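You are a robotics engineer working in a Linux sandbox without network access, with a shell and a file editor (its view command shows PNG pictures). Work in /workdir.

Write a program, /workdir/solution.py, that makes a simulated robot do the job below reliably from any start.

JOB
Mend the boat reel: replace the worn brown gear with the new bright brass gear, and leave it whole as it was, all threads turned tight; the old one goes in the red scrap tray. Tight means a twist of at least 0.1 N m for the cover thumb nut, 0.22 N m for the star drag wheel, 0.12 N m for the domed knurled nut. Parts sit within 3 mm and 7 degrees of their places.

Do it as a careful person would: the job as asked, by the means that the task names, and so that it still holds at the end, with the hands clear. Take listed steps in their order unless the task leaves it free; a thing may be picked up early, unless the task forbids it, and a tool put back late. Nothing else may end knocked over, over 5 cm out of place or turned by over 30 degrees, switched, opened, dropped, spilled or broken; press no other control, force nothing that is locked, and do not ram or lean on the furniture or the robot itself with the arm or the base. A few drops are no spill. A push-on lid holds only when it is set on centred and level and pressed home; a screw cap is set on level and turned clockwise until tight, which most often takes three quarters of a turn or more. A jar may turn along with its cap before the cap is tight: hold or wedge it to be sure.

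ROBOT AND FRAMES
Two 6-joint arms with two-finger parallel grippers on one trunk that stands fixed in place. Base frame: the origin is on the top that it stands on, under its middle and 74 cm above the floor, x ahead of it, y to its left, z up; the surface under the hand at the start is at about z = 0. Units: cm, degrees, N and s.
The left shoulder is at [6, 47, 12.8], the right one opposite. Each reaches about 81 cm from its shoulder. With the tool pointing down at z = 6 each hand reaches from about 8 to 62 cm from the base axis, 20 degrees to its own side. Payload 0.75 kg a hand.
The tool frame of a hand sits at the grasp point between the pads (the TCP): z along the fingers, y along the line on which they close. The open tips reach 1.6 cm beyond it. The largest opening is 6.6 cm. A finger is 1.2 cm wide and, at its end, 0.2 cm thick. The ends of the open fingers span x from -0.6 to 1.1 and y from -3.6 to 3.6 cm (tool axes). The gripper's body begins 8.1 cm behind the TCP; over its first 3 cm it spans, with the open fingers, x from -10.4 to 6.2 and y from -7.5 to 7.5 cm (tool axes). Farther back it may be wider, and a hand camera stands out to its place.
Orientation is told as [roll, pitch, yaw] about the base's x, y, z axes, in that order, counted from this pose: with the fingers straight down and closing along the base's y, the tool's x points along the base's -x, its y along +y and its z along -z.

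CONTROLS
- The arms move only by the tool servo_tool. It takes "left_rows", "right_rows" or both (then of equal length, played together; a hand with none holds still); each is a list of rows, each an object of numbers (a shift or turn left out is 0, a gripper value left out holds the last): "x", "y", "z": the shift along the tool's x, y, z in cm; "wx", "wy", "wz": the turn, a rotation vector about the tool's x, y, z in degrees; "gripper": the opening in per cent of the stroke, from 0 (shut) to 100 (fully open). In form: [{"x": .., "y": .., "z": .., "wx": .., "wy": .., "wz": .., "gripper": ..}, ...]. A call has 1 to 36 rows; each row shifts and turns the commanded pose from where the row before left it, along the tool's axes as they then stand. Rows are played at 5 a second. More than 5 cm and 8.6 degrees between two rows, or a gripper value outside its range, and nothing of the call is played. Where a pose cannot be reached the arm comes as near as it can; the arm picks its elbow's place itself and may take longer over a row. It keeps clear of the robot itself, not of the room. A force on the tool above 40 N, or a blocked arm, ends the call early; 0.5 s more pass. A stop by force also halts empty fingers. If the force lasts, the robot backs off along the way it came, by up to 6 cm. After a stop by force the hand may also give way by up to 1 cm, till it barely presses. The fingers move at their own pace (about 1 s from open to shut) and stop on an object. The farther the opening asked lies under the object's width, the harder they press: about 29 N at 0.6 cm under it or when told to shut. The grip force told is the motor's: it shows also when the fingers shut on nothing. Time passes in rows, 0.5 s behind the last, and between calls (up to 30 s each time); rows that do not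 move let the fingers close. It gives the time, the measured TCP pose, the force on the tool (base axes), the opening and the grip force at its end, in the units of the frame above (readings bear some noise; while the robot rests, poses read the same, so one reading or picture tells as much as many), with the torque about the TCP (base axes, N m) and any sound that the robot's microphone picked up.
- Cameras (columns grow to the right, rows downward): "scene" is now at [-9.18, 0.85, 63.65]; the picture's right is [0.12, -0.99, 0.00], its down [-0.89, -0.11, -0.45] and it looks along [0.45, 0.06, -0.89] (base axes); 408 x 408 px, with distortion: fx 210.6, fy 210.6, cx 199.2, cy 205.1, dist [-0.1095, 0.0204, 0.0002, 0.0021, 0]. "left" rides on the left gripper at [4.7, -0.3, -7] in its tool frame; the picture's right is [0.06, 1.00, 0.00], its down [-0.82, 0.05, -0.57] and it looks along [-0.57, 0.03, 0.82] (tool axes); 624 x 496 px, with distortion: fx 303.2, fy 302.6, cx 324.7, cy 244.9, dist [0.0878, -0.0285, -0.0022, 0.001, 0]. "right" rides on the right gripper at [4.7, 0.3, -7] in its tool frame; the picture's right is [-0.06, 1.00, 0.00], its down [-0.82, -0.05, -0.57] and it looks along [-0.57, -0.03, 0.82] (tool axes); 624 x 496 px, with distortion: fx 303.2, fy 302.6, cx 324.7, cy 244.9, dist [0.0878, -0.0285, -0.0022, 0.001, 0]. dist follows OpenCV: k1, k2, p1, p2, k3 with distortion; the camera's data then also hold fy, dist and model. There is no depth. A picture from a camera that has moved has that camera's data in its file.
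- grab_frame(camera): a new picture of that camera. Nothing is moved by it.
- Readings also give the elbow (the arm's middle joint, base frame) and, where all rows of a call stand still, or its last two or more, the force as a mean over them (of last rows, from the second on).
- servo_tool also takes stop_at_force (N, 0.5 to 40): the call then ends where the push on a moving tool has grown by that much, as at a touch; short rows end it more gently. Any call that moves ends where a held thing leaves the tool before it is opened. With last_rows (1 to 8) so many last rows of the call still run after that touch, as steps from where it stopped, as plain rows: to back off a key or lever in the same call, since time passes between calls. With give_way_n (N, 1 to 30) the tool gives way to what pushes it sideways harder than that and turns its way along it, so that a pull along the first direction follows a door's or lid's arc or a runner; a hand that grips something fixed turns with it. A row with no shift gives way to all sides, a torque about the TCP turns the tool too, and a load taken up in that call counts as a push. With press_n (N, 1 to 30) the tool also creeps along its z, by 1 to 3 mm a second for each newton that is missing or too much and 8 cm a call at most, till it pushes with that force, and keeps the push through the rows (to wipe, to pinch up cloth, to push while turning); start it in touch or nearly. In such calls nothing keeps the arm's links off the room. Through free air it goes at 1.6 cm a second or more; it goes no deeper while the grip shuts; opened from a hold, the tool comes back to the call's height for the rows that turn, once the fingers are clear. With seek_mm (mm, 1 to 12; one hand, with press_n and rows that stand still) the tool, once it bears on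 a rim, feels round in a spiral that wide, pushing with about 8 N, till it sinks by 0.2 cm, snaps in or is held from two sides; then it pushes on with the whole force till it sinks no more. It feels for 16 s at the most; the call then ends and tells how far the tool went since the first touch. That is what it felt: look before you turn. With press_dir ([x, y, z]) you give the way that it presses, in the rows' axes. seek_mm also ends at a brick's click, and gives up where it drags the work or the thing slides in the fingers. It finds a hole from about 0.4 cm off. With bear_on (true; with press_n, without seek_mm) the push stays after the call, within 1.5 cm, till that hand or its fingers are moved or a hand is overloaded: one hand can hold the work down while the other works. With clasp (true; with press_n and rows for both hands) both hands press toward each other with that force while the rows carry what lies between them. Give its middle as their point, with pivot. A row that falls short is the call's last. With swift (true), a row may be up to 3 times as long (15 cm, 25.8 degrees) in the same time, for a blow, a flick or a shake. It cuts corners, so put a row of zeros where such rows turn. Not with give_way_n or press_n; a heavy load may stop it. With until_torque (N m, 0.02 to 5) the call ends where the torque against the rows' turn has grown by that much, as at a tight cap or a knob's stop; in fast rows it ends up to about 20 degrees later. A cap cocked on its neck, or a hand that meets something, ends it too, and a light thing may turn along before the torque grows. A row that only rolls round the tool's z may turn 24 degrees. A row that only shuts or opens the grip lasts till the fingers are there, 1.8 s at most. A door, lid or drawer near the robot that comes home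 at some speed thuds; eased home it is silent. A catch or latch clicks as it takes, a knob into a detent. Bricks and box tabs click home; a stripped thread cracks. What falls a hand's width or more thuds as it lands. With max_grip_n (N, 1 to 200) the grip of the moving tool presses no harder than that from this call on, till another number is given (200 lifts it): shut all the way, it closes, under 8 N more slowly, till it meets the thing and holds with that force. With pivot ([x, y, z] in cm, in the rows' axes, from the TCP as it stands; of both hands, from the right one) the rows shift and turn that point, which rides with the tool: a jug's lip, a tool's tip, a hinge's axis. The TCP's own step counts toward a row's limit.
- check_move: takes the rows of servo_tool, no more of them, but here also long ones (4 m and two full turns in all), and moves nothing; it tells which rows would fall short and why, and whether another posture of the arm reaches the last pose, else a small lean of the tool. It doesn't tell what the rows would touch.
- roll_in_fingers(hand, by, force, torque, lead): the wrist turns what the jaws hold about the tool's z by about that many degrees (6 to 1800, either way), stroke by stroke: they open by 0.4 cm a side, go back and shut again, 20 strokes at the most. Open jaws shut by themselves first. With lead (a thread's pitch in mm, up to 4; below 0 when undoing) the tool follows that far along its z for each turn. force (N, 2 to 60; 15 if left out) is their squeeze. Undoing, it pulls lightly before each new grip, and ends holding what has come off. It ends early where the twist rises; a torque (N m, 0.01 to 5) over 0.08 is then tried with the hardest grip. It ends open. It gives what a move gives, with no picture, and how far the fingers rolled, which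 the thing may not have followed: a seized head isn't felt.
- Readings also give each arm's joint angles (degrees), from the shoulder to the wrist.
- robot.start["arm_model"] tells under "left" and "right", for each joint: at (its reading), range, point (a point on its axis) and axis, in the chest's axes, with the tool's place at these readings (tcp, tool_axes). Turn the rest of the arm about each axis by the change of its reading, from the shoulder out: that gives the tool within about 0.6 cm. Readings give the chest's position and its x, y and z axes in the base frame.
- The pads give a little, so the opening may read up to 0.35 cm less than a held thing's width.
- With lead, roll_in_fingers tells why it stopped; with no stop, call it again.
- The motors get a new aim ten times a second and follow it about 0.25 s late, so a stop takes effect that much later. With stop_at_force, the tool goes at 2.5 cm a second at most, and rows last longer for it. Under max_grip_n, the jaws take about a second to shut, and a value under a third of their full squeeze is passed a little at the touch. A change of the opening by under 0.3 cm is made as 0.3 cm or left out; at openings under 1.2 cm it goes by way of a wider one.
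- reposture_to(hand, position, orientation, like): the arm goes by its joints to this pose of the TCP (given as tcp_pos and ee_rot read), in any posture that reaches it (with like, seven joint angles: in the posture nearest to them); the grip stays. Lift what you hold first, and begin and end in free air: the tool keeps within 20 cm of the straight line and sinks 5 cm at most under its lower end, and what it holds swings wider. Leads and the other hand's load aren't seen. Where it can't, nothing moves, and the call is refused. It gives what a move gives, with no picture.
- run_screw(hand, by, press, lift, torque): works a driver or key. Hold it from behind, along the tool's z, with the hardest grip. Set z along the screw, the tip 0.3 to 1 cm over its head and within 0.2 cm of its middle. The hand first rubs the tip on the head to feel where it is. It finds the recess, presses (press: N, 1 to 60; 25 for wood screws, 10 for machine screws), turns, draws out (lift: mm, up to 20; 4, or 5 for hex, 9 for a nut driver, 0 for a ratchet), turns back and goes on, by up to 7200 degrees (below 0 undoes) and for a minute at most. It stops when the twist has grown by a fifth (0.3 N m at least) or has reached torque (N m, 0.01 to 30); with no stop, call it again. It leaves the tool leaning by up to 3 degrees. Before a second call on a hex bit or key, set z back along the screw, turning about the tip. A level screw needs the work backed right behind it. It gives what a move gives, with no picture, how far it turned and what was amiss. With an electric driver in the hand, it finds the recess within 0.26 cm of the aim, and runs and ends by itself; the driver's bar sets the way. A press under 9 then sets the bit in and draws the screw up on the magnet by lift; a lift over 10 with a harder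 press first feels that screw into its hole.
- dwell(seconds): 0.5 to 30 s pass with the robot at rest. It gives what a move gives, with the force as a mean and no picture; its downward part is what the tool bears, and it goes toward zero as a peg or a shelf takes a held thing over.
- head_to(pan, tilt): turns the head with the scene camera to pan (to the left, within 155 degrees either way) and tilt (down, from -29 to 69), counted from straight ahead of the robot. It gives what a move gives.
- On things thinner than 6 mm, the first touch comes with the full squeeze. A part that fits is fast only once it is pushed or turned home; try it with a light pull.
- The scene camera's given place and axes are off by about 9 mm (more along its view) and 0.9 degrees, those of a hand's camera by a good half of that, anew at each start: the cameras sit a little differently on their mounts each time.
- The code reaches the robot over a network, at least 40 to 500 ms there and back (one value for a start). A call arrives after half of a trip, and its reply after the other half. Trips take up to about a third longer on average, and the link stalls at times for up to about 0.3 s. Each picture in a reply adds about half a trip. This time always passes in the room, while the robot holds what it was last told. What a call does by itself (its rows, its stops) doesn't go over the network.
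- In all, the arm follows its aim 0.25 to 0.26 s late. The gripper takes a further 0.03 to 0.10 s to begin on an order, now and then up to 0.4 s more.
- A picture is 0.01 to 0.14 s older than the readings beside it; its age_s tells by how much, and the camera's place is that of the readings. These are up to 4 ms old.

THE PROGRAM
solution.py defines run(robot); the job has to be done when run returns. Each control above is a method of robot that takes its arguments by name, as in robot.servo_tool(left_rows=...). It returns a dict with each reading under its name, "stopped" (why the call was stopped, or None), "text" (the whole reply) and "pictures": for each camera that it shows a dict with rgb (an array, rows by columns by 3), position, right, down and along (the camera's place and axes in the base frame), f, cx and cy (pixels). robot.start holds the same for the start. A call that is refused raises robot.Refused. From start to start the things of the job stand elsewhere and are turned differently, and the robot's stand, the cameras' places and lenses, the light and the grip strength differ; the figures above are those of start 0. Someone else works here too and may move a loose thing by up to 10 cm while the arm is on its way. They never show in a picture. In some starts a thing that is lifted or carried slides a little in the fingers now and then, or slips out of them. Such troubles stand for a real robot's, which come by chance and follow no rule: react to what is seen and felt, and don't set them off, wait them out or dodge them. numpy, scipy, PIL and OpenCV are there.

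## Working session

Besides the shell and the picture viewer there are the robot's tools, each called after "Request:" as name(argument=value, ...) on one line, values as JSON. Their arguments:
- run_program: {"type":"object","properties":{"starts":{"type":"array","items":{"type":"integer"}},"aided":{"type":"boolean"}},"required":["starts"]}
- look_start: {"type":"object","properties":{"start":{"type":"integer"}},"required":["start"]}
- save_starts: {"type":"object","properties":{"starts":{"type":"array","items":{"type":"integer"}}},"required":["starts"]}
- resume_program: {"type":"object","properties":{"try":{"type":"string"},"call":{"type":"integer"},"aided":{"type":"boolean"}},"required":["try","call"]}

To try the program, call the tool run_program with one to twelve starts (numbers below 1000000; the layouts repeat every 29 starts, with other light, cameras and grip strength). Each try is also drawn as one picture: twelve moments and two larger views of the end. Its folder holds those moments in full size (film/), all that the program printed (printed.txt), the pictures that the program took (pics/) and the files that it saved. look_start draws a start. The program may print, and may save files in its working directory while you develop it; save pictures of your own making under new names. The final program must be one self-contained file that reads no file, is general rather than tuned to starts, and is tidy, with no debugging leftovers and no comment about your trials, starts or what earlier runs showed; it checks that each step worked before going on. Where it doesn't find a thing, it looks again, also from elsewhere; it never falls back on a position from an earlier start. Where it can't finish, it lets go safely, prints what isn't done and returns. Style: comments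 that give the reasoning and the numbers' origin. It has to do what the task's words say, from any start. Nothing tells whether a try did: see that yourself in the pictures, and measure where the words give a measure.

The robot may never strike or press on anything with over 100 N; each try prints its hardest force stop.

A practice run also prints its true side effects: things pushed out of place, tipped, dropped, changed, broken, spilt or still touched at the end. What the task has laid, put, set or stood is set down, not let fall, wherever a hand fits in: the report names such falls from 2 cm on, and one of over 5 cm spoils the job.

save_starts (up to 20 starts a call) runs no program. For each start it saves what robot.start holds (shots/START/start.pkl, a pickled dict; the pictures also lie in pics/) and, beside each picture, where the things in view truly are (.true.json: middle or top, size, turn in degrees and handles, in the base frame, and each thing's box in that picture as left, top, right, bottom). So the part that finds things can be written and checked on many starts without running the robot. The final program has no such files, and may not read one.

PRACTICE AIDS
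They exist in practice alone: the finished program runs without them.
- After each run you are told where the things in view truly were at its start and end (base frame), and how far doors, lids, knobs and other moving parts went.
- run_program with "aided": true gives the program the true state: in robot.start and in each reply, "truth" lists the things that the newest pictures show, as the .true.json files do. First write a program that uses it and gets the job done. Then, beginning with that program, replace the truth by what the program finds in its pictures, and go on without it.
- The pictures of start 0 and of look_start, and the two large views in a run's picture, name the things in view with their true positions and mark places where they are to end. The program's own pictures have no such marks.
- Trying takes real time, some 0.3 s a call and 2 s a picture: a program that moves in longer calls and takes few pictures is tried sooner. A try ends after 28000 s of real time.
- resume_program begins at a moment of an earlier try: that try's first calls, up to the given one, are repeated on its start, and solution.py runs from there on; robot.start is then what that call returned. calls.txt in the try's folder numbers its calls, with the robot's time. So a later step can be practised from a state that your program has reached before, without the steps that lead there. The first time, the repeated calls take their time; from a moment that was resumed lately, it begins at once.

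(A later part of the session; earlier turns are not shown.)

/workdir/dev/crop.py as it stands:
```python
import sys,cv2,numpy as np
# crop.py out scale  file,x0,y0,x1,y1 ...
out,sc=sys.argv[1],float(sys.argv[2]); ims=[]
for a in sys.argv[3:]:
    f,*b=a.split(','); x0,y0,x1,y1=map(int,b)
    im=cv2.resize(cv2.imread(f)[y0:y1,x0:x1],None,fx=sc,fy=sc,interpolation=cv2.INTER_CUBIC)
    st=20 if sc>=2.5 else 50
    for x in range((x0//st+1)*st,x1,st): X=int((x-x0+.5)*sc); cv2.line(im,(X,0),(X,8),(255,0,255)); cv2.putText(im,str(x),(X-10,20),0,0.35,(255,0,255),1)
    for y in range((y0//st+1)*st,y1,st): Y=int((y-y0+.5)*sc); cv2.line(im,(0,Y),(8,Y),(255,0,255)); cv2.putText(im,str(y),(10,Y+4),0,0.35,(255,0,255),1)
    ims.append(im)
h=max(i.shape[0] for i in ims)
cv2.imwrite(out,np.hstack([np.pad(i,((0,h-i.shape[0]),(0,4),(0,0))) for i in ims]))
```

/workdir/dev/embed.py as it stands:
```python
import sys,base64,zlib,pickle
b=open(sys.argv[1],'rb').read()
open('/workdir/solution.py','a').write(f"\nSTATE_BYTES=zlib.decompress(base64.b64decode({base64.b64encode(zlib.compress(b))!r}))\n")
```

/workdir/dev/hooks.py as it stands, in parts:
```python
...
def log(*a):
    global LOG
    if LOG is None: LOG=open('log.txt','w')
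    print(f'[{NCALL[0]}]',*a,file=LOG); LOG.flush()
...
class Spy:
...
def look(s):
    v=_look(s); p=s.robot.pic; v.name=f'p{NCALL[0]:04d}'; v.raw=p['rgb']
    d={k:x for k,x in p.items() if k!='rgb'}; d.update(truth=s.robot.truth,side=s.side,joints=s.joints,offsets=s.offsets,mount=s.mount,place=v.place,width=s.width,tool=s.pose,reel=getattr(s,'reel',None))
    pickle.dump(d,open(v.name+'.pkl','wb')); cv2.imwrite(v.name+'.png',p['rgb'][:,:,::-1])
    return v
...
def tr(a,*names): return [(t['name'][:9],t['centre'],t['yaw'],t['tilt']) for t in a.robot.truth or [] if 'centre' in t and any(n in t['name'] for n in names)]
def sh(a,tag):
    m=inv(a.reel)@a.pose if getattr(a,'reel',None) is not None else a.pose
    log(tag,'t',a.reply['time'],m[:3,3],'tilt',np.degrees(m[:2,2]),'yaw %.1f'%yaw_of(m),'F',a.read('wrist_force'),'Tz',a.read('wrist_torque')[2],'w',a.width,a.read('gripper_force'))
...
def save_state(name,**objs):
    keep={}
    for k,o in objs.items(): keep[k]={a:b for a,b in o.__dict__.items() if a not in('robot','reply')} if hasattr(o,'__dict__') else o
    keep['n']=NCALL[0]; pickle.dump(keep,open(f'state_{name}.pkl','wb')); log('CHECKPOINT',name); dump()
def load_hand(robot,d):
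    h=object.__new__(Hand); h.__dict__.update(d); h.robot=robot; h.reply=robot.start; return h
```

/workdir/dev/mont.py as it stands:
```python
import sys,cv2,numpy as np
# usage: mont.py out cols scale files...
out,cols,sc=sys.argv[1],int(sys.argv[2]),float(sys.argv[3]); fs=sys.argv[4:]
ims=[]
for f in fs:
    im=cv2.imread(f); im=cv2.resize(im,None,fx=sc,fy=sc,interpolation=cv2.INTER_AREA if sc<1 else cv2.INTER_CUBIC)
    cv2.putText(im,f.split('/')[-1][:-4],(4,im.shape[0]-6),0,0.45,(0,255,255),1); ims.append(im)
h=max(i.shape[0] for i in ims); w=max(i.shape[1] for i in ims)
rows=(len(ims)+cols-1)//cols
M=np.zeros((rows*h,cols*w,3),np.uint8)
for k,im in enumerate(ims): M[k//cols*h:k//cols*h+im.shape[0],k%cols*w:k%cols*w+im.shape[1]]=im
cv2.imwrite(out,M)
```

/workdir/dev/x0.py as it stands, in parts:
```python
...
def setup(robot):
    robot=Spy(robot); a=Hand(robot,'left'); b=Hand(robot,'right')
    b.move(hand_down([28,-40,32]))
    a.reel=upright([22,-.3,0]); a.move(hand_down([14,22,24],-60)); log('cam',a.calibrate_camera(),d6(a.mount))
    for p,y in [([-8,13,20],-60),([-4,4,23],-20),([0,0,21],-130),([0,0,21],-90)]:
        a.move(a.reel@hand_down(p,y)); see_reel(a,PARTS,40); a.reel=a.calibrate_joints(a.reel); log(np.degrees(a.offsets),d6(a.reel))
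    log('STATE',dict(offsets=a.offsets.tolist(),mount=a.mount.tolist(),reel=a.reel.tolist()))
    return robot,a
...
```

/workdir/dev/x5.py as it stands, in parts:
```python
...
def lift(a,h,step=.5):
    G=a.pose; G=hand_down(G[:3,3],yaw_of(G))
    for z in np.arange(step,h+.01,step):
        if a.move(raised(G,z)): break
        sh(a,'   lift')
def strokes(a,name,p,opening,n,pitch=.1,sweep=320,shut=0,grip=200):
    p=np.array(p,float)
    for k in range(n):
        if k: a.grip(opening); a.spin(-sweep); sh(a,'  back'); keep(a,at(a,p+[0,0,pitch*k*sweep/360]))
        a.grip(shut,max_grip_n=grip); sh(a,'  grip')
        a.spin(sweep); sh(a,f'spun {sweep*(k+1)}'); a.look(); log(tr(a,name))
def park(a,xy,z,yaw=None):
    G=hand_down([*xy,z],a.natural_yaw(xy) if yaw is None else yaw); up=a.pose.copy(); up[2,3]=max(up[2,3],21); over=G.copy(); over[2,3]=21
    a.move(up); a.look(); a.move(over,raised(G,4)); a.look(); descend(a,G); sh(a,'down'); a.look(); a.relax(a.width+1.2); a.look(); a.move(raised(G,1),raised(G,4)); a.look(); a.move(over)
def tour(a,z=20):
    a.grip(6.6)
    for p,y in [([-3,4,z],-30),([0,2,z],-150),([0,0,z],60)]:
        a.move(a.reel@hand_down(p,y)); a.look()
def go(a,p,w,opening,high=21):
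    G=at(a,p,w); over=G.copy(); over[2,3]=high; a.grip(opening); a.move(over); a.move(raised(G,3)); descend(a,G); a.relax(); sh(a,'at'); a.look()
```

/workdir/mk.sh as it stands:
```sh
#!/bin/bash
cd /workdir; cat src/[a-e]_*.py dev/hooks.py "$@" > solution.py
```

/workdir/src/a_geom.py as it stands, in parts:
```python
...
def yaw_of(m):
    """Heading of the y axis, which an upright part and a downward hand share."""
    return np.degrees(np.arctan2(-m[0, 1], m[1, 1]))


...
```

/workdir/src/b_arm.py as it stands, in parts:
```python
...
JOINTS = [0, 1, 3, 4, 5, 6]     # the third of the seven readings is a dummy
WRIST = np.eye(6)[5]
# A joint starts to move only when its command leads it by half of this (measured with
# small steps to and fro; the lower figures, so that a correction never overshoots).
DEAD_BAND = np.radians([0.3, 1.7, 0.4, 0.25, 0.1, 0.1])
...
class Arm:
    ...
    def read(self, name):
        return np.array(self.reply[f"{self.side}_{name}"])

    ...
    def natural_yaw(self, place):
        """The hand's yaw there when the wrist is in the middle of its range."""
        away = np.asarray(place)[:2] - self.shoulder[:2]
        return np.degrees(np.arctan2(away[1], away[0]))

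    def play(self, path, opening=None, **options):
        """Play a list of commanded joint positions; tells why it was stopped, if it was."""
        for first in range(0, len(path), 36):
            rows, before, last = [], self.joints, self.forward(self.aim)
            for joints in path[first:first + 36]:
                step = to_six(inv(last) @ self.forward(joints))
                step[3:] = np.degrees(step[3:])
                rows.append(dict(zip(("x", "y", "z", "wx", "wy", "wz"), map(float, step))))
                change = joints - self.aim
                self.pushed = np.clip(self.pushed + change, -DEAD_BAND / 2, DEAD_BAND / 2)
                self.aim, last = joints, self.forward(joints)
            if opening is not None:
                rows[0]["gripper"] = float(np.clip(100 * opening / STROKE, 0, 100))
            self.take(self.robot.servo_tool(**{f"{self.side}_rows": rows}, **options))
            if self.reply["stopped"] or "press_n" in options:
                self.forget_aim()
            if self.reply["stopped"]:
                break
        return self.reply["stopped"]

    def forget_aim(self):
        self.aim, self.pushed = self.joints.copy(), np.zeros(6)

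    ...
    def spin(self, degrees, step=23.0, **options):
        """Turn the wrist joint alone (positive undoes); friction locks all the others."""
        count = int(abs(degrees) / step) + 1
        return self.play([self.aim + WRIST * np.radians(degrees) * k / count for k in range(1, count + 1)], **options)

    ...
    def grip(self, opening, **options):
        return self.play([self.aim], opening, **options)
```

View /workdir/m.png

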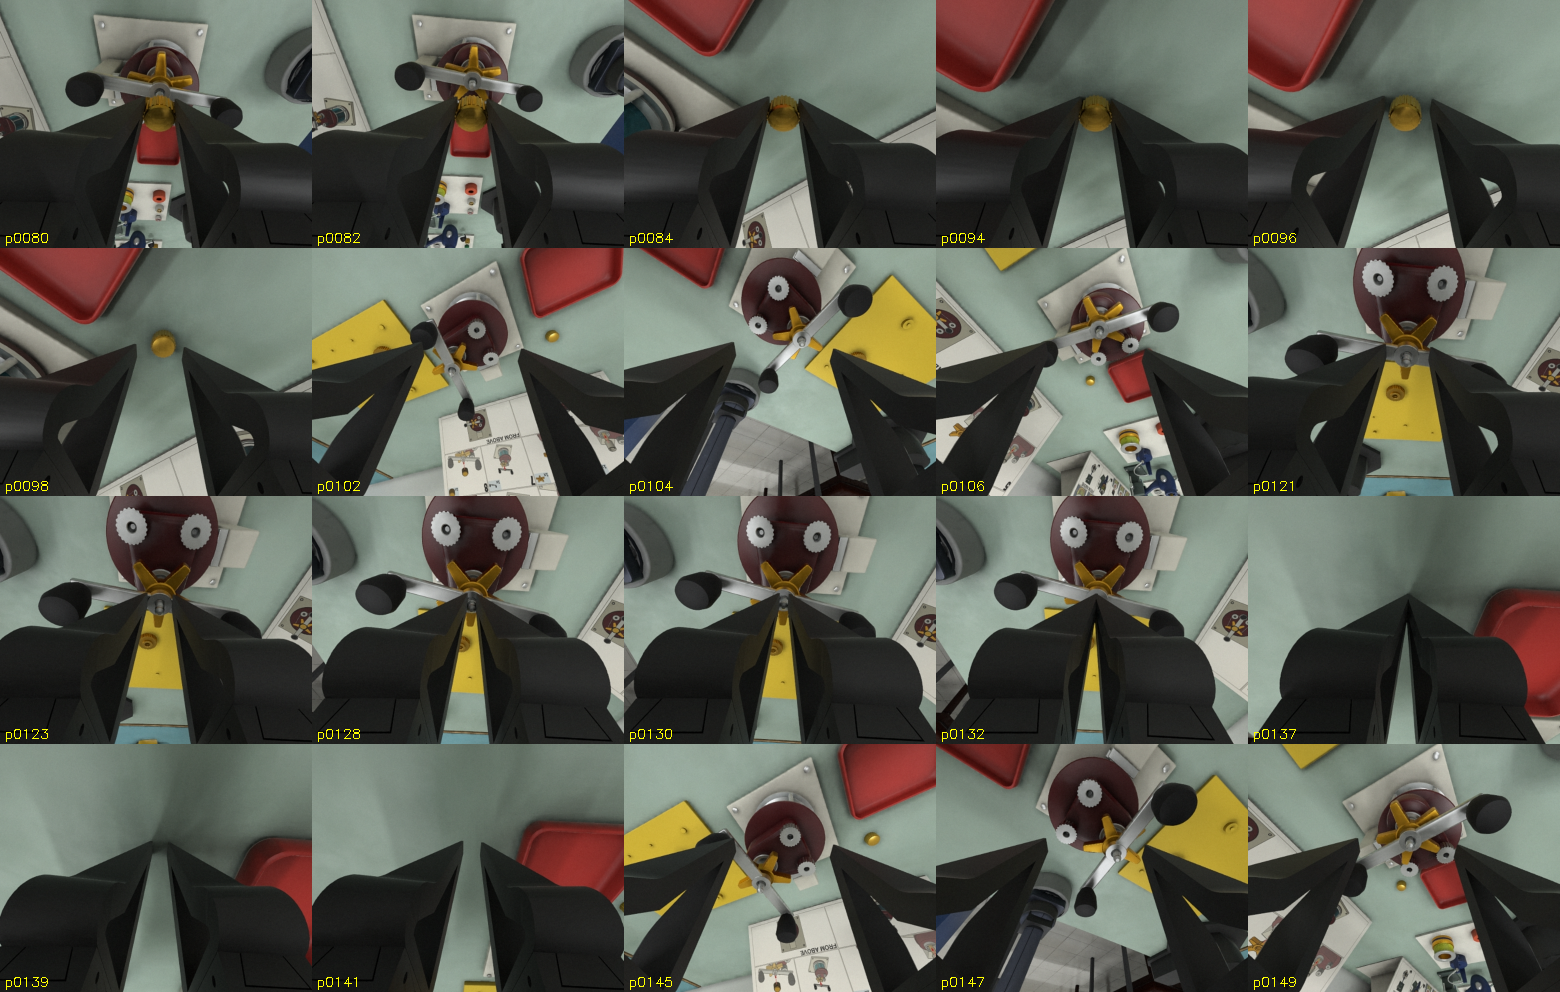

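```bash
cd /workdir && cat > dev/x6.py <<'E'
def run(robot):
    robot,a=setup(robot); W=lambda yaw: yaw-a.natural_yaw(a.reel[:3,3])+yaw_of(a.reel)
    go(a,[0,0,16.4],-160,3.2)
    strokes(a,'dome',[0,0,16.4],3.2,7)
    lift(a,2); a.look(); log(tr(a,'dome','handle','star'))
    park(a,[31,14],1.9); tour(a,21); a.grip(3.); save_state('dome',a=a)
    go(a,[0,0,15.45],W(-90),3.0)
    a.grip(0,max_grip_n=15); sh(a,'grip handle'); a.look(); lift(a,2.5); a.look(); log(tr(a,'handle','star'))
    park(a,[11,22],1.65,-90); tour(a,18); a.grip(4.6); save_state('handle',a=a); log(tr(a,'handle','star'))
    go(a,[0,0,14.2],W(-234),6.6,18)
    strokes(a,'star',[0,0,14.2],6.6,6,sweep=288,grip=10); a.grip(0); save_state('star6',a=a)
E
./mk.sh dev/x0.py dev/x5.py dev/x6.py
```

```text
(no output)
```

Request:
run_program(starts=[3], aided=true)

```text
start 3: the program crashed; ended at 216 s after 182 calls; force stops 0; side effects: none; picture: runs/019_start3/film.png
truly, at the start (base frame, cm): bright brass gear middle [20.4, -16.9, 1.6], turned -31.0 degrees; gear case cover middle [22.0, 1.0, 9.9], turned -90.0 degrees; twin knob handle middle [22.0, -0.3, 15.6], turned -90.0 degrees; cover thumb nut middle [24.1, 3.8, 11.3], turned -90.0 degrees; cover thumb nut middle [19.9, 3.8, 11.3], turned -90.0 degrees; star drag wheel middle [22.0, -0.5, 13.2], turned -90.0 degrees; domed knurled nut middle [22.0, -0.3, 15.3], turned -90.0 degrees; red scrap tray top [21.3, 18.0, 0.4], turned -90.0 degrees; red scrap tray middle [21.3, 18.0, 1.1], turned -90.0 degrees; yellow parts board middle [22.9, -22.3, 0.9], turned -91.0 degrees; surf reel spool middle [30.8, 38.8, 3.0], turned -90.0 degrees; leaflet middle [53.4, 1.3, 13.3], turned -92.0 degrees; clutch hood middle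 [20.3, 38.5, 1.7], turned -90.0 degrees; white parts board middle [27.2, 45.0, 0.8], turned -90.0 degrees; roller clutch middle [19.8, 46.2, 1.6], turned -90.0 degrees; surf reel rotor middle [30.6, 50.5, 3.7], turned -90.0 degrees
truly, at the end (base frame, cm): bright brass gear middle [20.4, -16.9, 1.6], turned -31.0 degrees; gear case cover middle [22.0, 1.0, 9.9], turned -90.0 degrees; twin knob handle middle [11.3, 22.2, 1.7], turned -89.0 degrees; cover thumb nut middle [19.9, 3.8, 11.3], turned -90.0 degrees; star drag wheel middle [22.2, -0.3, 13.2], turned -9.0 degrees; red scrap tray top [21.3, 18.0, 0.4], turned -90.0 degrees; yellow parts board middle [22.9, -22.3, 0.9], turned -91.0 degrees; red scrap tray middle [21.3, 18.0, 1.1], turned -90.0 degrees
Traceback (most recent call last):
  File "solution.py", line 684, in run
    strokes(a,'star',[0,0,14.2],6.6,6,sweep=288,grip=10); a.grip(0); save_state('star6',a=a)
    ~~~~~~~^^^^^^^^^^^^^^^^^^^^^^^^^^^^^^^^^^^^^^^^^^^^^
  File "solution.py", line 662, in strokes
    if k: a.grip(opening); a.spin(-sweep); sh(a,'  back'); keep(a,at(a,p+[0,0,pitch*k*sweep/360]))
                                                           ~~~~^^^^^^^^^^^^^^^^^^^^^^^^^^^^^^^^^^^
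  File "solution.py", line 652, in keep
    a.move(G)
    ~~~~~~^^^
  File "solution.py", line 218, in move
    return self.play(self.path_to(*goals, step=step), **options)
           ~~~~~~~~~^^^^^^^^^^^^^^^^^^^^^^^^^^^^^^^^^^^^^^^^^^^^
  File "solution.py", line 608, in play
    q0=s.joints.copy(); a0=s.aim.copy(); r=_play(s,path,opening,**k)
                                           ~~~~~^^^^^^^^^^^^^^^^^^^^
  File "solution.py", line 181, in play
    self.take(self.robot.servo_tool(**{f"{self.side}_rows": rows}, **options))
              ~~~~~~~~~~~~~~~~~~~~~^^^^^^^^^^^^^^^^^^^^^^^^^^^^^^^^^^^^^^^^^^
  File "solution.py", line 588, in f
    r=getattr(s.r,n)(**k); NCALL[0]+=1
Refused: row 1 steps farther than a row can; nothing moved
```

```bash
cd /workdir && tail -n +38 runs/019_start3/log.txt | cut -c1-200; python3 dev/mont.py m.png 5 0.5 $(ls runs/019_start3/p0*.png | tail -20)
```

```text
[63] spun 2240 t 90.7 [-0.01 -0.06 16.9 ] tilt [ 0.19 -0.65] yaw 88.2 F [ 1.6 -7.3  8.5] Tz 0.03 w 1.96 32.0
[64] [('domed knu', [22.0, -0.3, 15.9], -13.0, 1)]
[65]    lift t 91.6 [-0.02 -0.06 17.05] tilt [-0.15  0.19] yaw 88.8 F [-6.5 20.7 -2. ] Tz -0.02 w 1.96 32.0
[66]    lift t 92.4 [-0.    0.01 17.92] tilt [-0.04  0.28] yaw 88.5 F [-6.7 18.8 -7.6] Tz 0.0 w 1.96 31.8
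[67]    lift t 93.1 [ 0.04 -0.08 18.31] tilt [ 0.04 -0.03] yaw 88.4 F [-5.6 18.3 -8.3] Tz -0.01 w 1.96 32.2
[68]    lift t 93.9 [-0.   -0.07 18.83] tilt [ 0.14 -0.14] yaw 88.2 F [-7.2 20.6 -9.1] Tz 0.02 w 1.96 31.4
[69] [('twin knob', [22.0, -0.3, 15.6], -90.0, 0), ('star drag', [22.0, -0.5, 13.2], -90.0, 0), ('domed knu', [22.0, -0.3, 17.8], -14.0, 0)]
[81] settle 4 [-0.03  0.05 -0.12  0.11 -0.01 -0.06]
[81] down t 106.7 [ 9.19 14.61  1.78] tilt [0.   0.11] yaw -52.3 F [ 1.6 -4.2 -5.2] Tz 0.04 w 1.96 32.3
[95] CHECKPOINT dome
[105] settle 3 [ 0.   -0.04  0.02 -0.2  -0.12 -0.  ]
[106] at t 131.8 [-0.04 -0.   15.42] tilt [-0.08 -0.09] yaw -90.0 F [ 1.2 -3.   2. ] Tz 0.01 w 3.04 0.0
[108] grip handle t 133.5 [-0.05 -0.04 15.42] tilt [ 0.02 -0.19] yaw -90.0 F [-1.1  4.9  0.5] Tz 0.02 w 1.72 15.7
[110]    lift t 134.4 [-0.05 -0.03 15.74] tilt [ 0.02 -0.09] yaw -90.0 F [-5.4 17.9 -7.7] Tz 0.01 w 1.72 15.6
[111]    lift t 135.2 [-0.05 -0.03 16.26] tilt [0.13 0.  ] yaw -90.0 F [-4.5 16.1 -8.9] Tz -0.05 w 1.72 15.1
[112]    lift t 136.0 [-0.1   0.07 17.11] tilt [-0.15  0.42] yaw -90.1 F [-6.5 18.5 -7. ] Tz 0.01 w 1.72 15.2
[113]    lift t 136.8 [-0.1  -0.07 17.43] tilt [-0.07  0.01] yaw -90.1 F [-5.6 19.2 -7.4] Tz 0.02 w 1.72 15.8
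[114]    lift t 137.6 [-0.01 -0.03 17.9 ] tilt [ 0.03 -0.09] yaw -90.0 F [-7.9 20.1 -7.7] Tz -0.02 w 1.72 14.9
[115] [('twin knob', [22.0, -0.3, 18.1], -90.0, 0), ('star drag', [22.0, -0.5, 13.2], -90.0, 0)]
[128] settle 5 [-0.01  0.1  -0.02  0.29 -0.11  0.21]
[128] down t 150.4 [-10.87  22.44   1.63] tilt [0.1  0.29] yaw -89.2 F [ 2.3 -5.3 -2. ] Tz 0.05 w 1.72 15.3
[142] CHECKPOINT handle
[142] [('twin knob', [11.3, 22.2, 1.7], -89.0, 0), ('star drag', [22.0, -0.5, 13.2], -90.0, 0)]
[153] settle 4 [-0.04  0.02 -0.01  0.21  0.09 -0.14]
[154] at t 178.4 [-0.03  0.04 14.12] tilt [-0.15  0.3 ] yaw 126.3 F [-2.2  3.6 -1.2] Tz -0.02 w 6.6 0.0
[156]    >> servo_tool {'max_grip_n': 10} stopped in row 1 (left hand): the held thing left the tool; the commanded pose is now the measured one
[156]   grip t 180.8 [ 0.19 -0.22 14.21] tilt [ 0.35 -0.44] yaw 126.5 F [-0.9  4.1 -5.1] Tz 0.07 w 4.23 4.3
[157]    >> servo_tool {} stopped in row 2 (left hand): the held thing left the tool; the commanded pose is now the measured one
[157] spun 288 t 182.3 [ 0.49 -0.16 14.18] tilt [ 0.66 -0.43] yaw 162.8 F [  2.6 -10.    4.8] Tz 0.02 w 3.09 7.1
[158] [('star drag', [22.1, -0.5, 13.2], -53.0, 0)]
[160]    >> servo_tool {} left hand out of reach, approached as far as the arm can: row 3 (row 3: joint 6 at its end (1 is at the shoulder); short by 0.2 cm and 20.0 degrees)
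[160]   back t 184.9 [ 0.49 -0.18 14.13] tilt [ 0.89 -0.51] yaw 116.4 F [-0.3  0.4 -1.5] Tz 0.02 w 6.58 0.0
[166]   grip t 191.7 [-1.41  2.22 13.74] tilt [-4.25  5.95] yaw 116.4 F [  3.6 -19.    2.5] Tz -0.05 w 3.66 9.4
[167]    >> servo_tool {} stopped in row 4 (left hand): the held thing left the tool; the commanded pose is now the measured one
[167] spun 576 t 193.6 [-3.06  1.69 13.94] tilt [-5.82  5.16] yaw -163.5 F [-4.4 12.6 -4.8] Tz 0.02 w 1.9 0.3
[168] [('star drag', [22.0, -0.5, 13.2], -80.0, 0)]
[170]    >> servo_tool {} left hand out of reach, approached as far as the arm can: row 4 (row 4: joint 6 at its end (1 is at the shoulder); short by 0.1 cm and 6.0 degrees)
[170]   back t 196.4 [-3.11  1.68 14.03] tilt [-5.5   5.13] yaw 115.6 F [-1.7  8.2 -3. ] Tz 0.04 w 6.6 0.0
[174]    >> servo_tool {} left hand out of reach, approached as far as the arm can: row 1 (row 1: the arm is stretched; short by 1.7 cm and 3.0 degrees)
[176]   grip t 206.8 [-21.27 -10.21  20.16] tilt [-43.61  -5.36] yaw 113.1 F [  4.8 -24.    3. ] Tz -0.1 w 0.0 24.3
[177] spun 864 t 210.0 [-21.32 -10.    20.2 ] tilt [-43.65  -5.24] yaw 25.5 F [  4.2 -22.    2.3] Tz -0.19 w 0.0 25.5
[178] [('star drag', [22.2, -0.3, 13.2], -9.0, 0)]
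[180]   back t 215.0 [-21.31 -10.03  20.22] tilt [-43.7   -5.37] yaw 113.9 F [ 0.5 -2.9 -4.1] Tz 0.2 w 6.6 0.0
[181]    >> servo_tool {} left hand out of reach, approached as far as the arm can: row 2 (row 2: the arm is stretched; short by 1.0 cm and 3.0 degrees)
```

View /workdir/m.png

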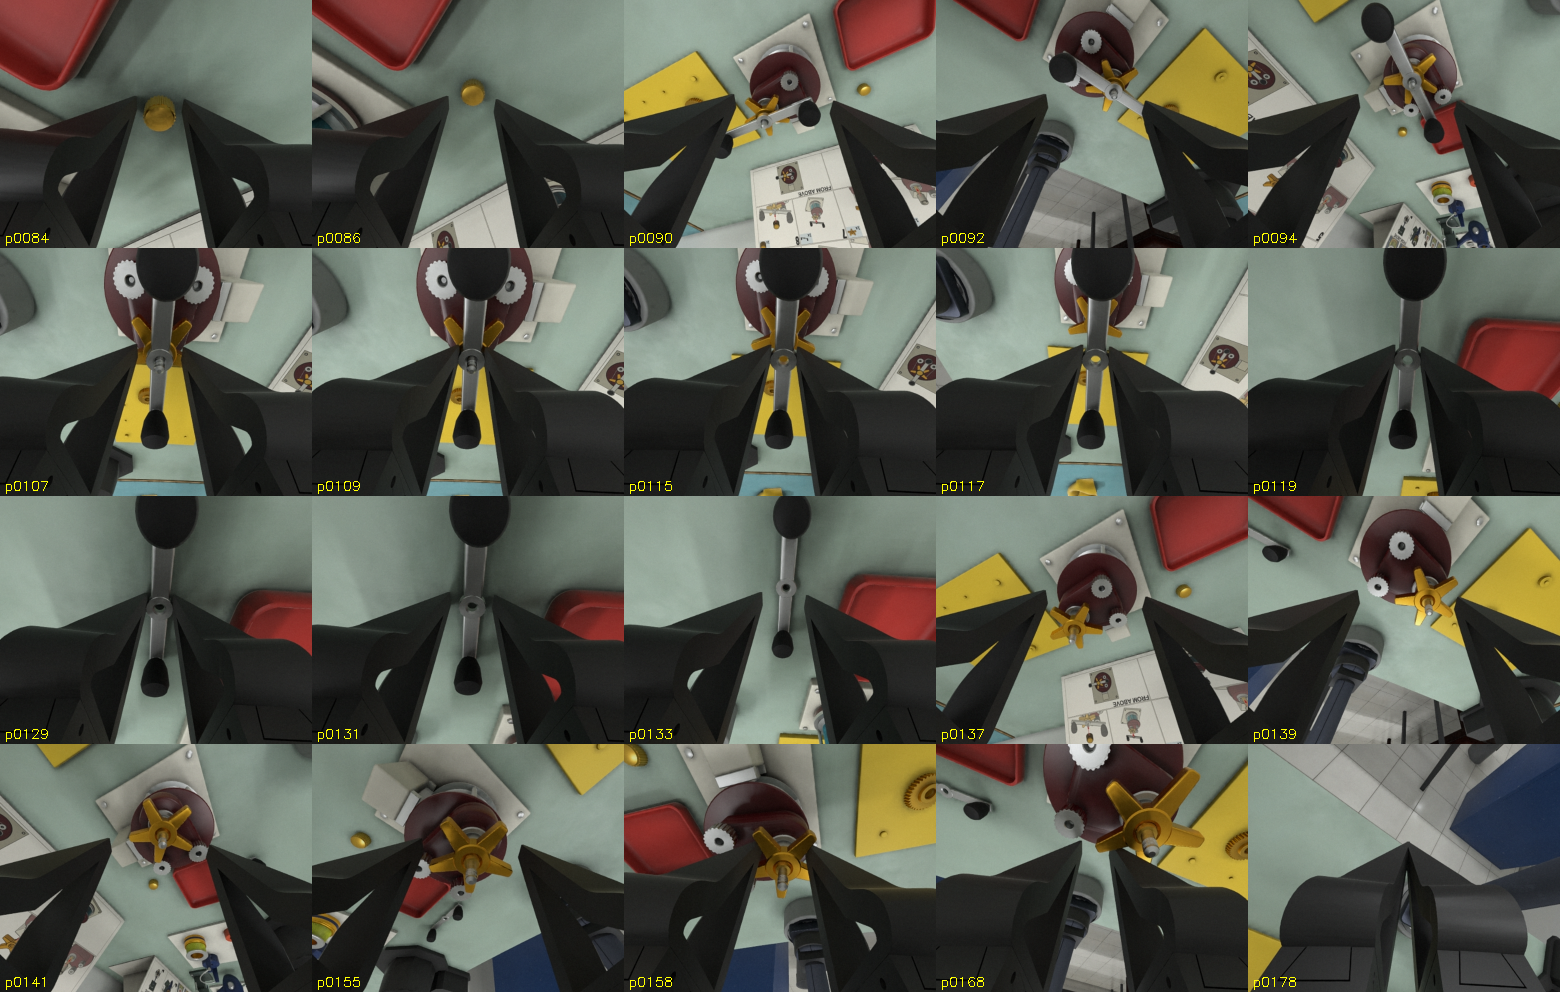

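```bash
cd /workdir && python3 dev/crop.py m.png 2.2 runs/019_start3/p0155.png,200,110,440,330 runs/019_start3/p0158.png,200,110,440,330 runs/019_start3/p0168.png,300,30,540,250
```

```text
(no output)
```

View /workdir/m.png

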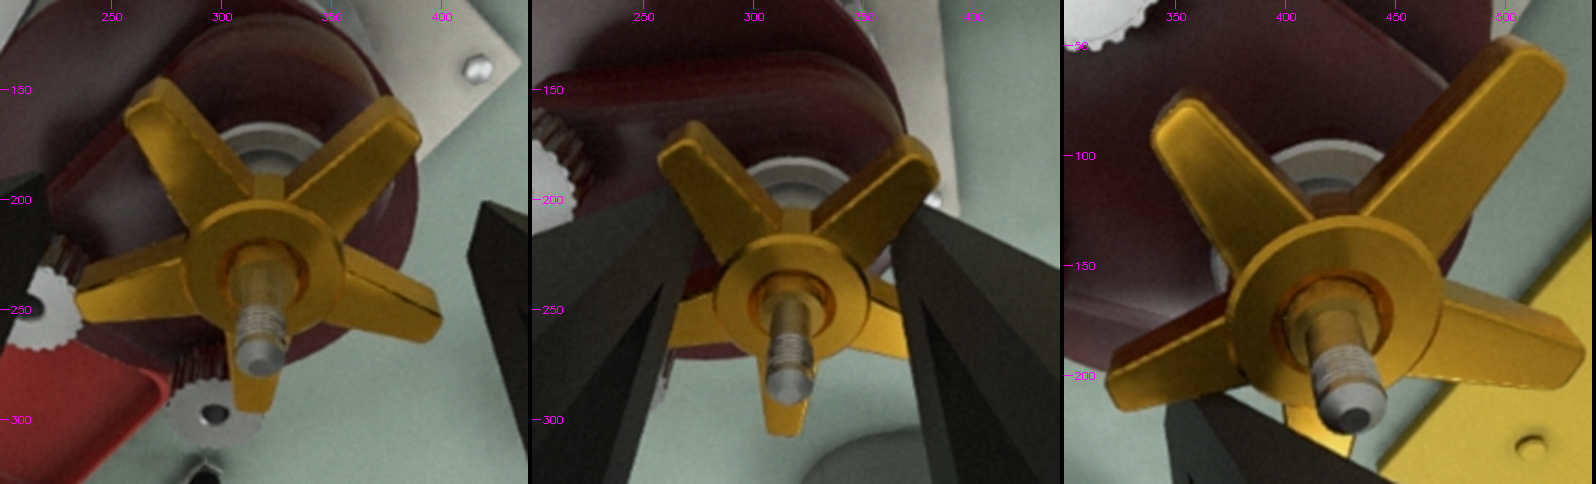

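```bash
cd /workdir && python3 - <<'E'
p='/workdir/src/b_arm.py'; s=open(p).read()
s=s.replace('''            if self.reply["stopped"] or "press_n" in options:
                self.forget_aim()
            if self.reply["stopped"]:
                break
        return self.reply["stopped"]
''','''            stopped = self.reply["stopped"] or ("out of reach" if "out of reach" in self.reply["text"] else None)
            if stopped or "press_n" in options:
                self.forget_aim()
            if stopped:
                return stopped
        return None
''')
s=s.replace('''        count = int(abs(degrees) / step) + 1
''','''        now = np.degrees(self.aim[5])
        degrees = np.clip(now + degrees, -WRIST_RANGE, WRIST_RANGE) - now
        count = int(abs(degrees) / step) + 1
''')
s=s.replace("WRIST = np.eye(6)[5]\n","WRIST = np.eye(6)[5]\nWRIST_RANGE = 170.0             # of 175 degrees either way\n")
open(p,'w').write(s)
E
cat > dev/x7.py <<'E'
def run(robot):
    robot=Spy(robot); S=pickle.loads(STATE_BYTES); NCALL[0]=S['n']; a=load_hand(robot,S['a'])
    W=lambda yaw: yaw-a.natural_yaw(a.reel[:3,3])+yaw_of(a.reel)
    go(a,[0,0,14.2],W(-234),4.4,18)
    strokes(a,'star',[0,0,14.2],6.6,12,sweep=288,shut=4.2)
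    for k in range(3):
        r=a.grip(0,max_grip_n=15); sh(a,'grip star'); a.look()
        if not r: break
    save_state('star12',a=a)
    lift(a,3); a.look(); log(tr(a,'star'))
E
./mk.sh dev/x0.py dev/x5.py dev/x7.py; python3 dev/embed.py runs/019_start3/state_handle.pkl
```

```text
(no output)
```

Request:
resume_program(try="runs/019_start3", call=142, aided=true)

```text
start 3: the program ran to its end; ended at 305 s after 98 calls; force stops 0; side effects: bt star is still touched; picture: runs/020_start3/film.png
truly, at the start (base frame, cm): bright brass gear middle [20.4, -16.9, 1.6], turned -31.0 degrees; gear case cover middle [22.0, 1.0, 9.9], turned -90.0 degrees; twin knob handle middle [22.0, -0.3, 15.6], turned -90.0 degrees; cover thumb nut middle [24.1, 3.8, 11.3], turned -90.0 degrees; cover thumb nut middle [19.9, 3.8, 11.3], turned -90.0 degrees; star drag wheel middle [22.0, -0.5, 13.2], turned -90.0 degrees; domed knurled nut middle [22.0, -0.3, 15.3], turned -90.0 degrees; red scrap tray top [21.3, 18.0, 0.4], turned -90.0 degrees; red scrap tray middle [21.3, 18.0, 1.1], turned -90.0 degrees; yellow parts board middle [22.9, -22.3, 0.9], turned -91.0 degrees; surf reel spool middle [30.8, 38.8, 3.0], turned -90.0 degrees; leaflet middle [53.4, 1.3, 13.3], turned -92.0 degrees; clutch hood middle [20.3, 38.5, 1.7], turned -90.0 degrees; white parts board middle [27.2, 45.0, 0.8], turned -90.0 degrees; roller clutch middle [19.8, 46.2, 1.6], turned -90.0 degrees; surf reel rotor middle [30.6, 50.5, 3.7], turned -90.0 degrees
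truly, at the end (base frame, cm): bright brass gear middle [20.4, -16.9, 1.6], turned -31.0 degrees; gear case cover middle [22.0, 1.0, 9.9], turned -90.0 degrees; white spacer sleeve middle [22.0, -0.3, 11.5], turned -90.0 degrees; twin knob handle middle [11.3, 22.2, 1.7], turned -89.0 degrees; cover thumb nut middle [24.1, 3.8, 11.3], turned -90.0 degrees; cover thumb nut middle [19.9, 3.8, 11.3], turned -90.0 degrees; star drag wheel middle [22.3, -0.4, 16.7], turned -5.0 degrees; domed knurled nut middle [31.4, 14.2, 0.8], turned -155.0 degrees; red scrap tray top [21.3, 18.0, 0.4], turned -90.0 degrees; red scrap tray middle [21.3, 18.0, 1.1], turned -90.0 degrees; yellow parts board middle [22.9, -22.3, 0.9], turned -91.0 degrees; leaflet middle [53.4, 1.3, 13.3], turned -92.0 degrees; clutch hood middle [20.3, 38.5, 1.7], turned -90.0 degrees; surf reel spool middle [30.8, 38.8, 3.0], turned -90.0 degrees
```

```bash
cd /workdir && d=$(ls -d runs/020*); echo $d; cat $d/log.txt | grep -v back | cut -c1-200; python3 dev/mont.py m.png 3 0.6 $(ls $d/p0*.png | tail -6)
```

```text
runs/020_start3
[154] settle 5 [ 0.09 -0.09  0.19 -0.35 -0.15  0.07]
[155] at t 179.3 [ 0.08 -0.08 14.39] tilt [ 0.21 -0.43] yaw 126.1 F [ 10.9 -25.3  14.7] Tz 0.23 w 4.32 0.3
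[157]   grip t 180.2 [ 0.08 -0.08 14.39] tilt [ 0.16 -0.35] yaw 126.1 F [ 11.5 -24.1  14.9] Tz 0.21 w 4.32 0.3
[158] spun 288 t 183.4 [-0.44 -0.   14.31] tilt [-0.01 -0.13] yaw 52.1 F [  5.5 -18.6  12.8] Tz -0.05 w 4.15 2.1
[159] [('star drag', [21.8, -0.4, 13.2], -161.0, 0)]
[166]   grip t 192.2 [-0.04 -0.09 14.35] tilt [-0.04 -0.24] yaw 125.9 F [-1.8  5.1 -0.3] Tz -0.02 w 5.46 31.7
[167] spun 576 t 195.6 [-0.11 -0.06 14.41] tilt [-0.3  -0.14] yaw 53.3 F [ 1.8 -4.5  1.6] Tz -0.02 w 5.46 31.7
[168] [('star drag', [22.2, -0.3, 13.3], 13.0, 0)]
[174]   grip t 204.1 [-0.7  -0.07 14.11] tilt [-0.81  0.22] yaw 125.8 F [-1.9 -1.4  0. ] Tz -0.05 w 4.57 18.7
[175] spun 864 t 207.4 [-0.32  0.55 14.31] tilt [-0.76  1.39] yaw 53.9 F [-0.1 -1.7  5.8] Tz -0.05 w 4.57 18.0
[176] [('star drag', [22.1, -0.5, 13.4], -71.0, 0)]
[182]   grip t 215.8 [-0.69 -0.22 14.79] tilt [-0.41 -0.21] yaw 126.4 F [-2.3 -5.5  1.5] Tz 0.01 w 4.44 12.5
[183] spun 1152 t 219.0 [-0.4   0.5  14.86] tilt [-0.61  1.27] yaw 54.0 F [-1.8  3.  11.4] Tz 0.01 w 4.45 12.5
[184] [('star drag', [21.8, -0.4, 13.4], -146.0, 0)]
[190]   grip t 226.9 [-0.57 -0.23 14.46] tilt [-0.24 -0.09] yaw 126.8 F [-6.6 12.5 -4.1] Tz 0.0 w 4.57 20.5
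[191] spun 1440 t 230.1 [-0.41  0.43 14.55] tilt [-0.63  1.42] yaw 54.2 F [-6.3 15.2  0.2] Tz -0.02 w 4.56 20.2
[192] [('star drag', [21.8, -0.2, 13.5], 142.0, 0)]
[195]   grip t 236.1 [-0.54 -0.27 14.59] tilt [-0.38 -0.43] yaw 126.9 F [-0.6 -8.2  2.3] Tz 0.0 w 4.57 18.3
[196] spun 1728 t 239.4 [-0.42  0.35 14.58] tilt [-0.74  1.12] yaw 54.3 F [ 0.4 -3.9 10.1] Tz -0.03 w 4.56 17.9
[197] [('star drag', [22.1, -0.1, 13.6], 69.0, 0)]
[200]   grip t 245.8 [-0.58 -0.17 14.59] tilt [-0.38 -0.07] yaw 126.5 F [-6.4  7.2 -0.5] Tz -0.01 w 4.57 18.4
[201] spun 2016 t 249.0 [-0.36  0.39 14.56] tilt [-0.68  1.19] yaw 54.2 F [-3.2  4.4  5.7] Tz -0.03 w 4.57 18.4
[202] [('star drag', [22.2, -0.4, 13.6], -1.0, 1)]
[207]   grip t 256.8 [-0.61 -0.23 14.8 ] tilt [-0.46 -0.13] yaw 126.6 F [-7.4 12.4 -1.2] Tz 0.03 w 4.45 12.7
[208] spun 2304 t 260.0 [-0.41  0.4  14.75] tilt [-0.83  1.32] yaw 54.2 F [-4.7  9.3  1.8] Tz 0.06 w 4.47 13.3
[209] [('star drag', [22.1, -0.6, 13.6], -75.0, 1)]
[212]   grip t 265.8 [-0.61 -0.24 14.86] tilt [-0.71 -0.29] yaw 126.7 F [-5.8  6.5 -0.3] Tz -0.02 w 4.44 13.6
[213] spun 2592 t 269.0 [-0.44  0.37 14.86] tilt [-0.82  1.18] yaw 54.2 F [-3.8  8.2  1.9] Tz -0.01 w 4.45 14.4
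[214] [('star drag', [21.8, -0.5, 13.6], -148.0, 0)]
[217]   grip t 275.2 [-0.57 -0.24 14.85] tilt [-0.21 -0.32] yaw 126.6 F [-4.1  5.8 -1.8] Tz 0.01 w 4.54 9.7
[218] spun 2880 t 278.9 [-0.51  0.33 14.89] tilt [-0.88  0.97] yaw 54.9 F [-3.   1.5  6.2] Tz 0.03 w 4.44 12.0
[219] [('star drag', [21.9, -0.2, 13.6], 139.0, 1)]
[222]   grip t 284.4 [-0.56 -0.27 14.91] tilt [-0.46 -0.48] yaw 126.8 F [-5.   5.6  0.4] Tz -0.02 w 4.44 11.8
[223] spun 3168 t 288.1 [-0.48  0.34 14.9 ] tilt [-0.76  1.13] yaw 54.9 F [-1.5  1.2  8.7] Tz 0.05 w 4.44 14.9
[224] [('star drag', [22.1, -0.1, 13.6], 67.0, 1)]
[229]   grip t 295.2 [-0.58 -0.29 15.19] tilt [-0.46 -0.48] yaw 126.9 F [-2.9 -0.2  0.7] Tz -0.02 w 4.4 11.0
[230] spun 3456 t 298.9 [-0.49  0.35 15.07] tilt [-0.63  1.15] yaw 55.2 F [-1.3 -4.6 13.3] Tz 0.05 w 4.4 13.9
[231] [('star drag', [22.2, -0.4, 13.6], -5.0, 0)]
[232] grip star t 299.9 [-0.5   0.35 15.07] tilt [-0.63  1.15] yaw 55.2 F [-0.1 -4.1 12.5] Tz 0.03 w 4.4 13.3
[233] CHECKPOINT star12
[234]    lift t 300.8 [-0.5   0.36 15.06] tilt [-0.45  0.89] yaw 55.2 F [ 1.1 -8.8  6.6] Tz 0.11 w 4.4 13.9
[235]    lift t 301.6 [-0.5   0.39 15.29] tilt [0.17 0.54] yaw 55.0 F [ 1.6 -8.5 -0.3] Tz 0.05 w 4.4 13.5
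[236]    lift t 302.4 [-0.38  0.23 16.38] tilt [ 0.06 -0.25] yaw 55.3 F [ -4.4   9.5 -11.2] Tz 0.03 w 4.4 13.7
[237]    lift t 303.2 [-0.4   0.25 17.33] tilt [ 0.49 -0.83] yaw 55.2 F [ -1.1   3.  -10.4] Tz -0.04 w 4.4 13.4
[238]    lift t 303.9 [-0.43  0.19 18.41] tilt [ 0.49 -1.33] yaw 55.2 F [-7.6 17.9 -7.2] Tz 0.03 w 4.4 13.7
[239]    lift t 304.7 [-0.48  0.33 18.26] tilt [ 0.12 -0.17] yaw 55.3 F [-5.1 19.9 -7.8] Tz -0.01 w 4.4 13.4
[240] [('star drag', [22.3, -0.4, 16.7], -5.0, 1)]
```

View /workdir/m.png

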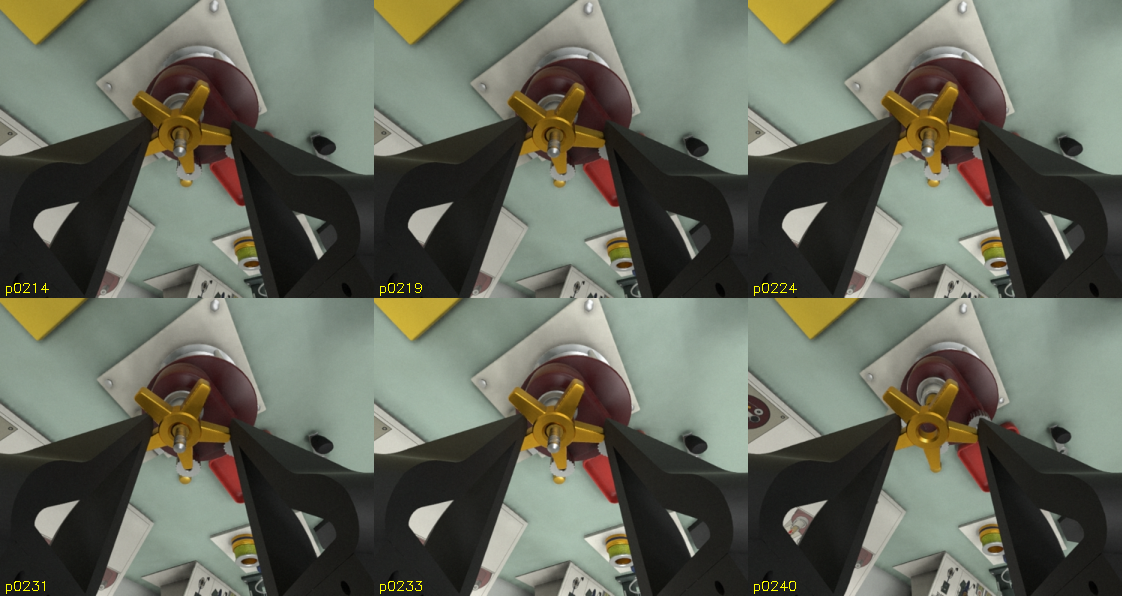

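```bash
cd /workdir && head -3 runs/020_start3/calls.txt; tail -1 runs/020_start3/calls.txt; cat > dev/x7.py <<'E'
def run(robot):
    robot=Spy(robot); S=pickle.loads(STATE_BYTES); NCALL[0]=S['n']; a=load_hand(robot,S['a'])
    W=lambda yaw: yaw-a.natural_yaw(a.reel[:3,3])+yaw_of(a.reel)
    lift(a,3); park(a,[33,22],2.4); tour(a,18)
    go(a,[0,0,13.25],0,3.0,19); a.grip(0,max_grip_n=15); sh(a,'grip sleeve'); a.look(); lift(a,6,.75); a.look(); log(tr(a,'sleeve','star'))
    park(a,[30,29],3.0); tour(a,18); a.grip(3); save_state('sleeve',a=a)
    for p,xy in [([2.1,4.13,12.45],[24,29]),([-2.1,4.13,12.45],[18,29])]:
        go(a,p,-160,2.9,19); strokes(a,'thumb',p,2.9,8); lift(a,2); a.look(); log(tr(a,'thumb'))
        park(a,xy,1.9)
    tour(a,18); a.grip(6.6); save_state('nuts',a=a)
E
./mk.sh dev/x0.py dev/x5.py dev/x7.py; python3 dev/embed.py runs/020_start3/state_star12.pkl
```

```text
1 3.6 s servo_tool
2 6.2 s servo_tool
3 7.6 s servo_tool
240 304.8 s grab_frame
```

Request:
resume_program(try="runs/020_start3", call=233, aided=true)

```text
start 3: the program ran to its end; ended at 590 s after 228 calls; force stops 0; side effects: none; picture: runs/021_start3/film.png
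truly, at the start (base frame, cm): bright brass gear middle [20.4, -16.9, 1.6], turned -31.0 degrees; gear case cover middle [22.0, 1.0, 9.9], turned -90.0 degrees; twin knob handle middle [22.0, -0.3, 15.6], turned -90.0 degrees; cover thumb nut middle [24.1, 3.8, 11.3], turned -90.0 degrees; cover thumb nut middle [19.9, 3.8, 11.3], turned -90.0 degrees; star drag wheel middle [22.0, -0.5, 13.2], turned -90.0 degrees; domed knurled nut middle [22.0, -0.3, 15.3], turned -90.0 degrees; red scrap tray top [21.3, 18.0, 0.4], turned -90.0 degrees; red scrap tray middle [21.3, 18.0, 1.1], turned -90.0 degrees; yellow parts board middle [22.9, -22.3, 0.9], turned -91.0 degrees; surf reel spool middle [30.8, 38.8, 3.0], turned -90.0 degrees; leaflet middle [53.4, 1.3, 13.3], turned -92.0 degrees; clutch hood middle [20.3, 38.5, 1.7], turned -90.0 degrees; white parts board middle [27.2, 45.0, 0.8], turned -90.0 degrees; roller clutch middle [19.8, 46.2, 1.6], turned -90.0 degrees; surf reel rotor middle [30.6, 50.5, 3.7], turned -90.0 degrees
truly, at the end (base frame, cm): bright brass gear middle [20.4, -16.9, 1.6], turned -31.0 degrees; gear case cover middle [22.0, 1.0, 9.9], turned -90.0 degrees; white spacer sleeve middle [30.3, 29.2, 1.2], turned -55.0 degrees; twin knob handle middle [11.3, 22.2, 1.7], turned -89.0 degrees; cover thumb nut middle [24.3, 29.2, 0.7], turned 169.0 degrees; cover thumb nut middle [18.3, 29.2, 0.7], turned 158.0 degrees; star drag wheel middle [33.0, -25.3, 1.3], turned -5.0 degrees; domed knurled nut middle [31.4, 14.2, 0.8], turned -155.0 degrees; worn brown gear middle [22.0, -0.3, 9.6], turned -90.0 degrees; red scrap tray top [21.3, 18.0, 0.4], turned -90.0 degrees; red scrap tray middle [21.3, 18.0, 1.1], turned -90.0 degrees;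 yellow parts board middle [22.9, -22.3, 0.9], turned -91.0 degrees; leaflet middle [53.4, 1.3, 13.3], turned -92.0 degrees; clutch hood middle [20.3, 38.5, 1.7], turned -90.0 degrees; surf reel spool middle [30.8, 38.8, 3.0], turned -90.0 degrees
```

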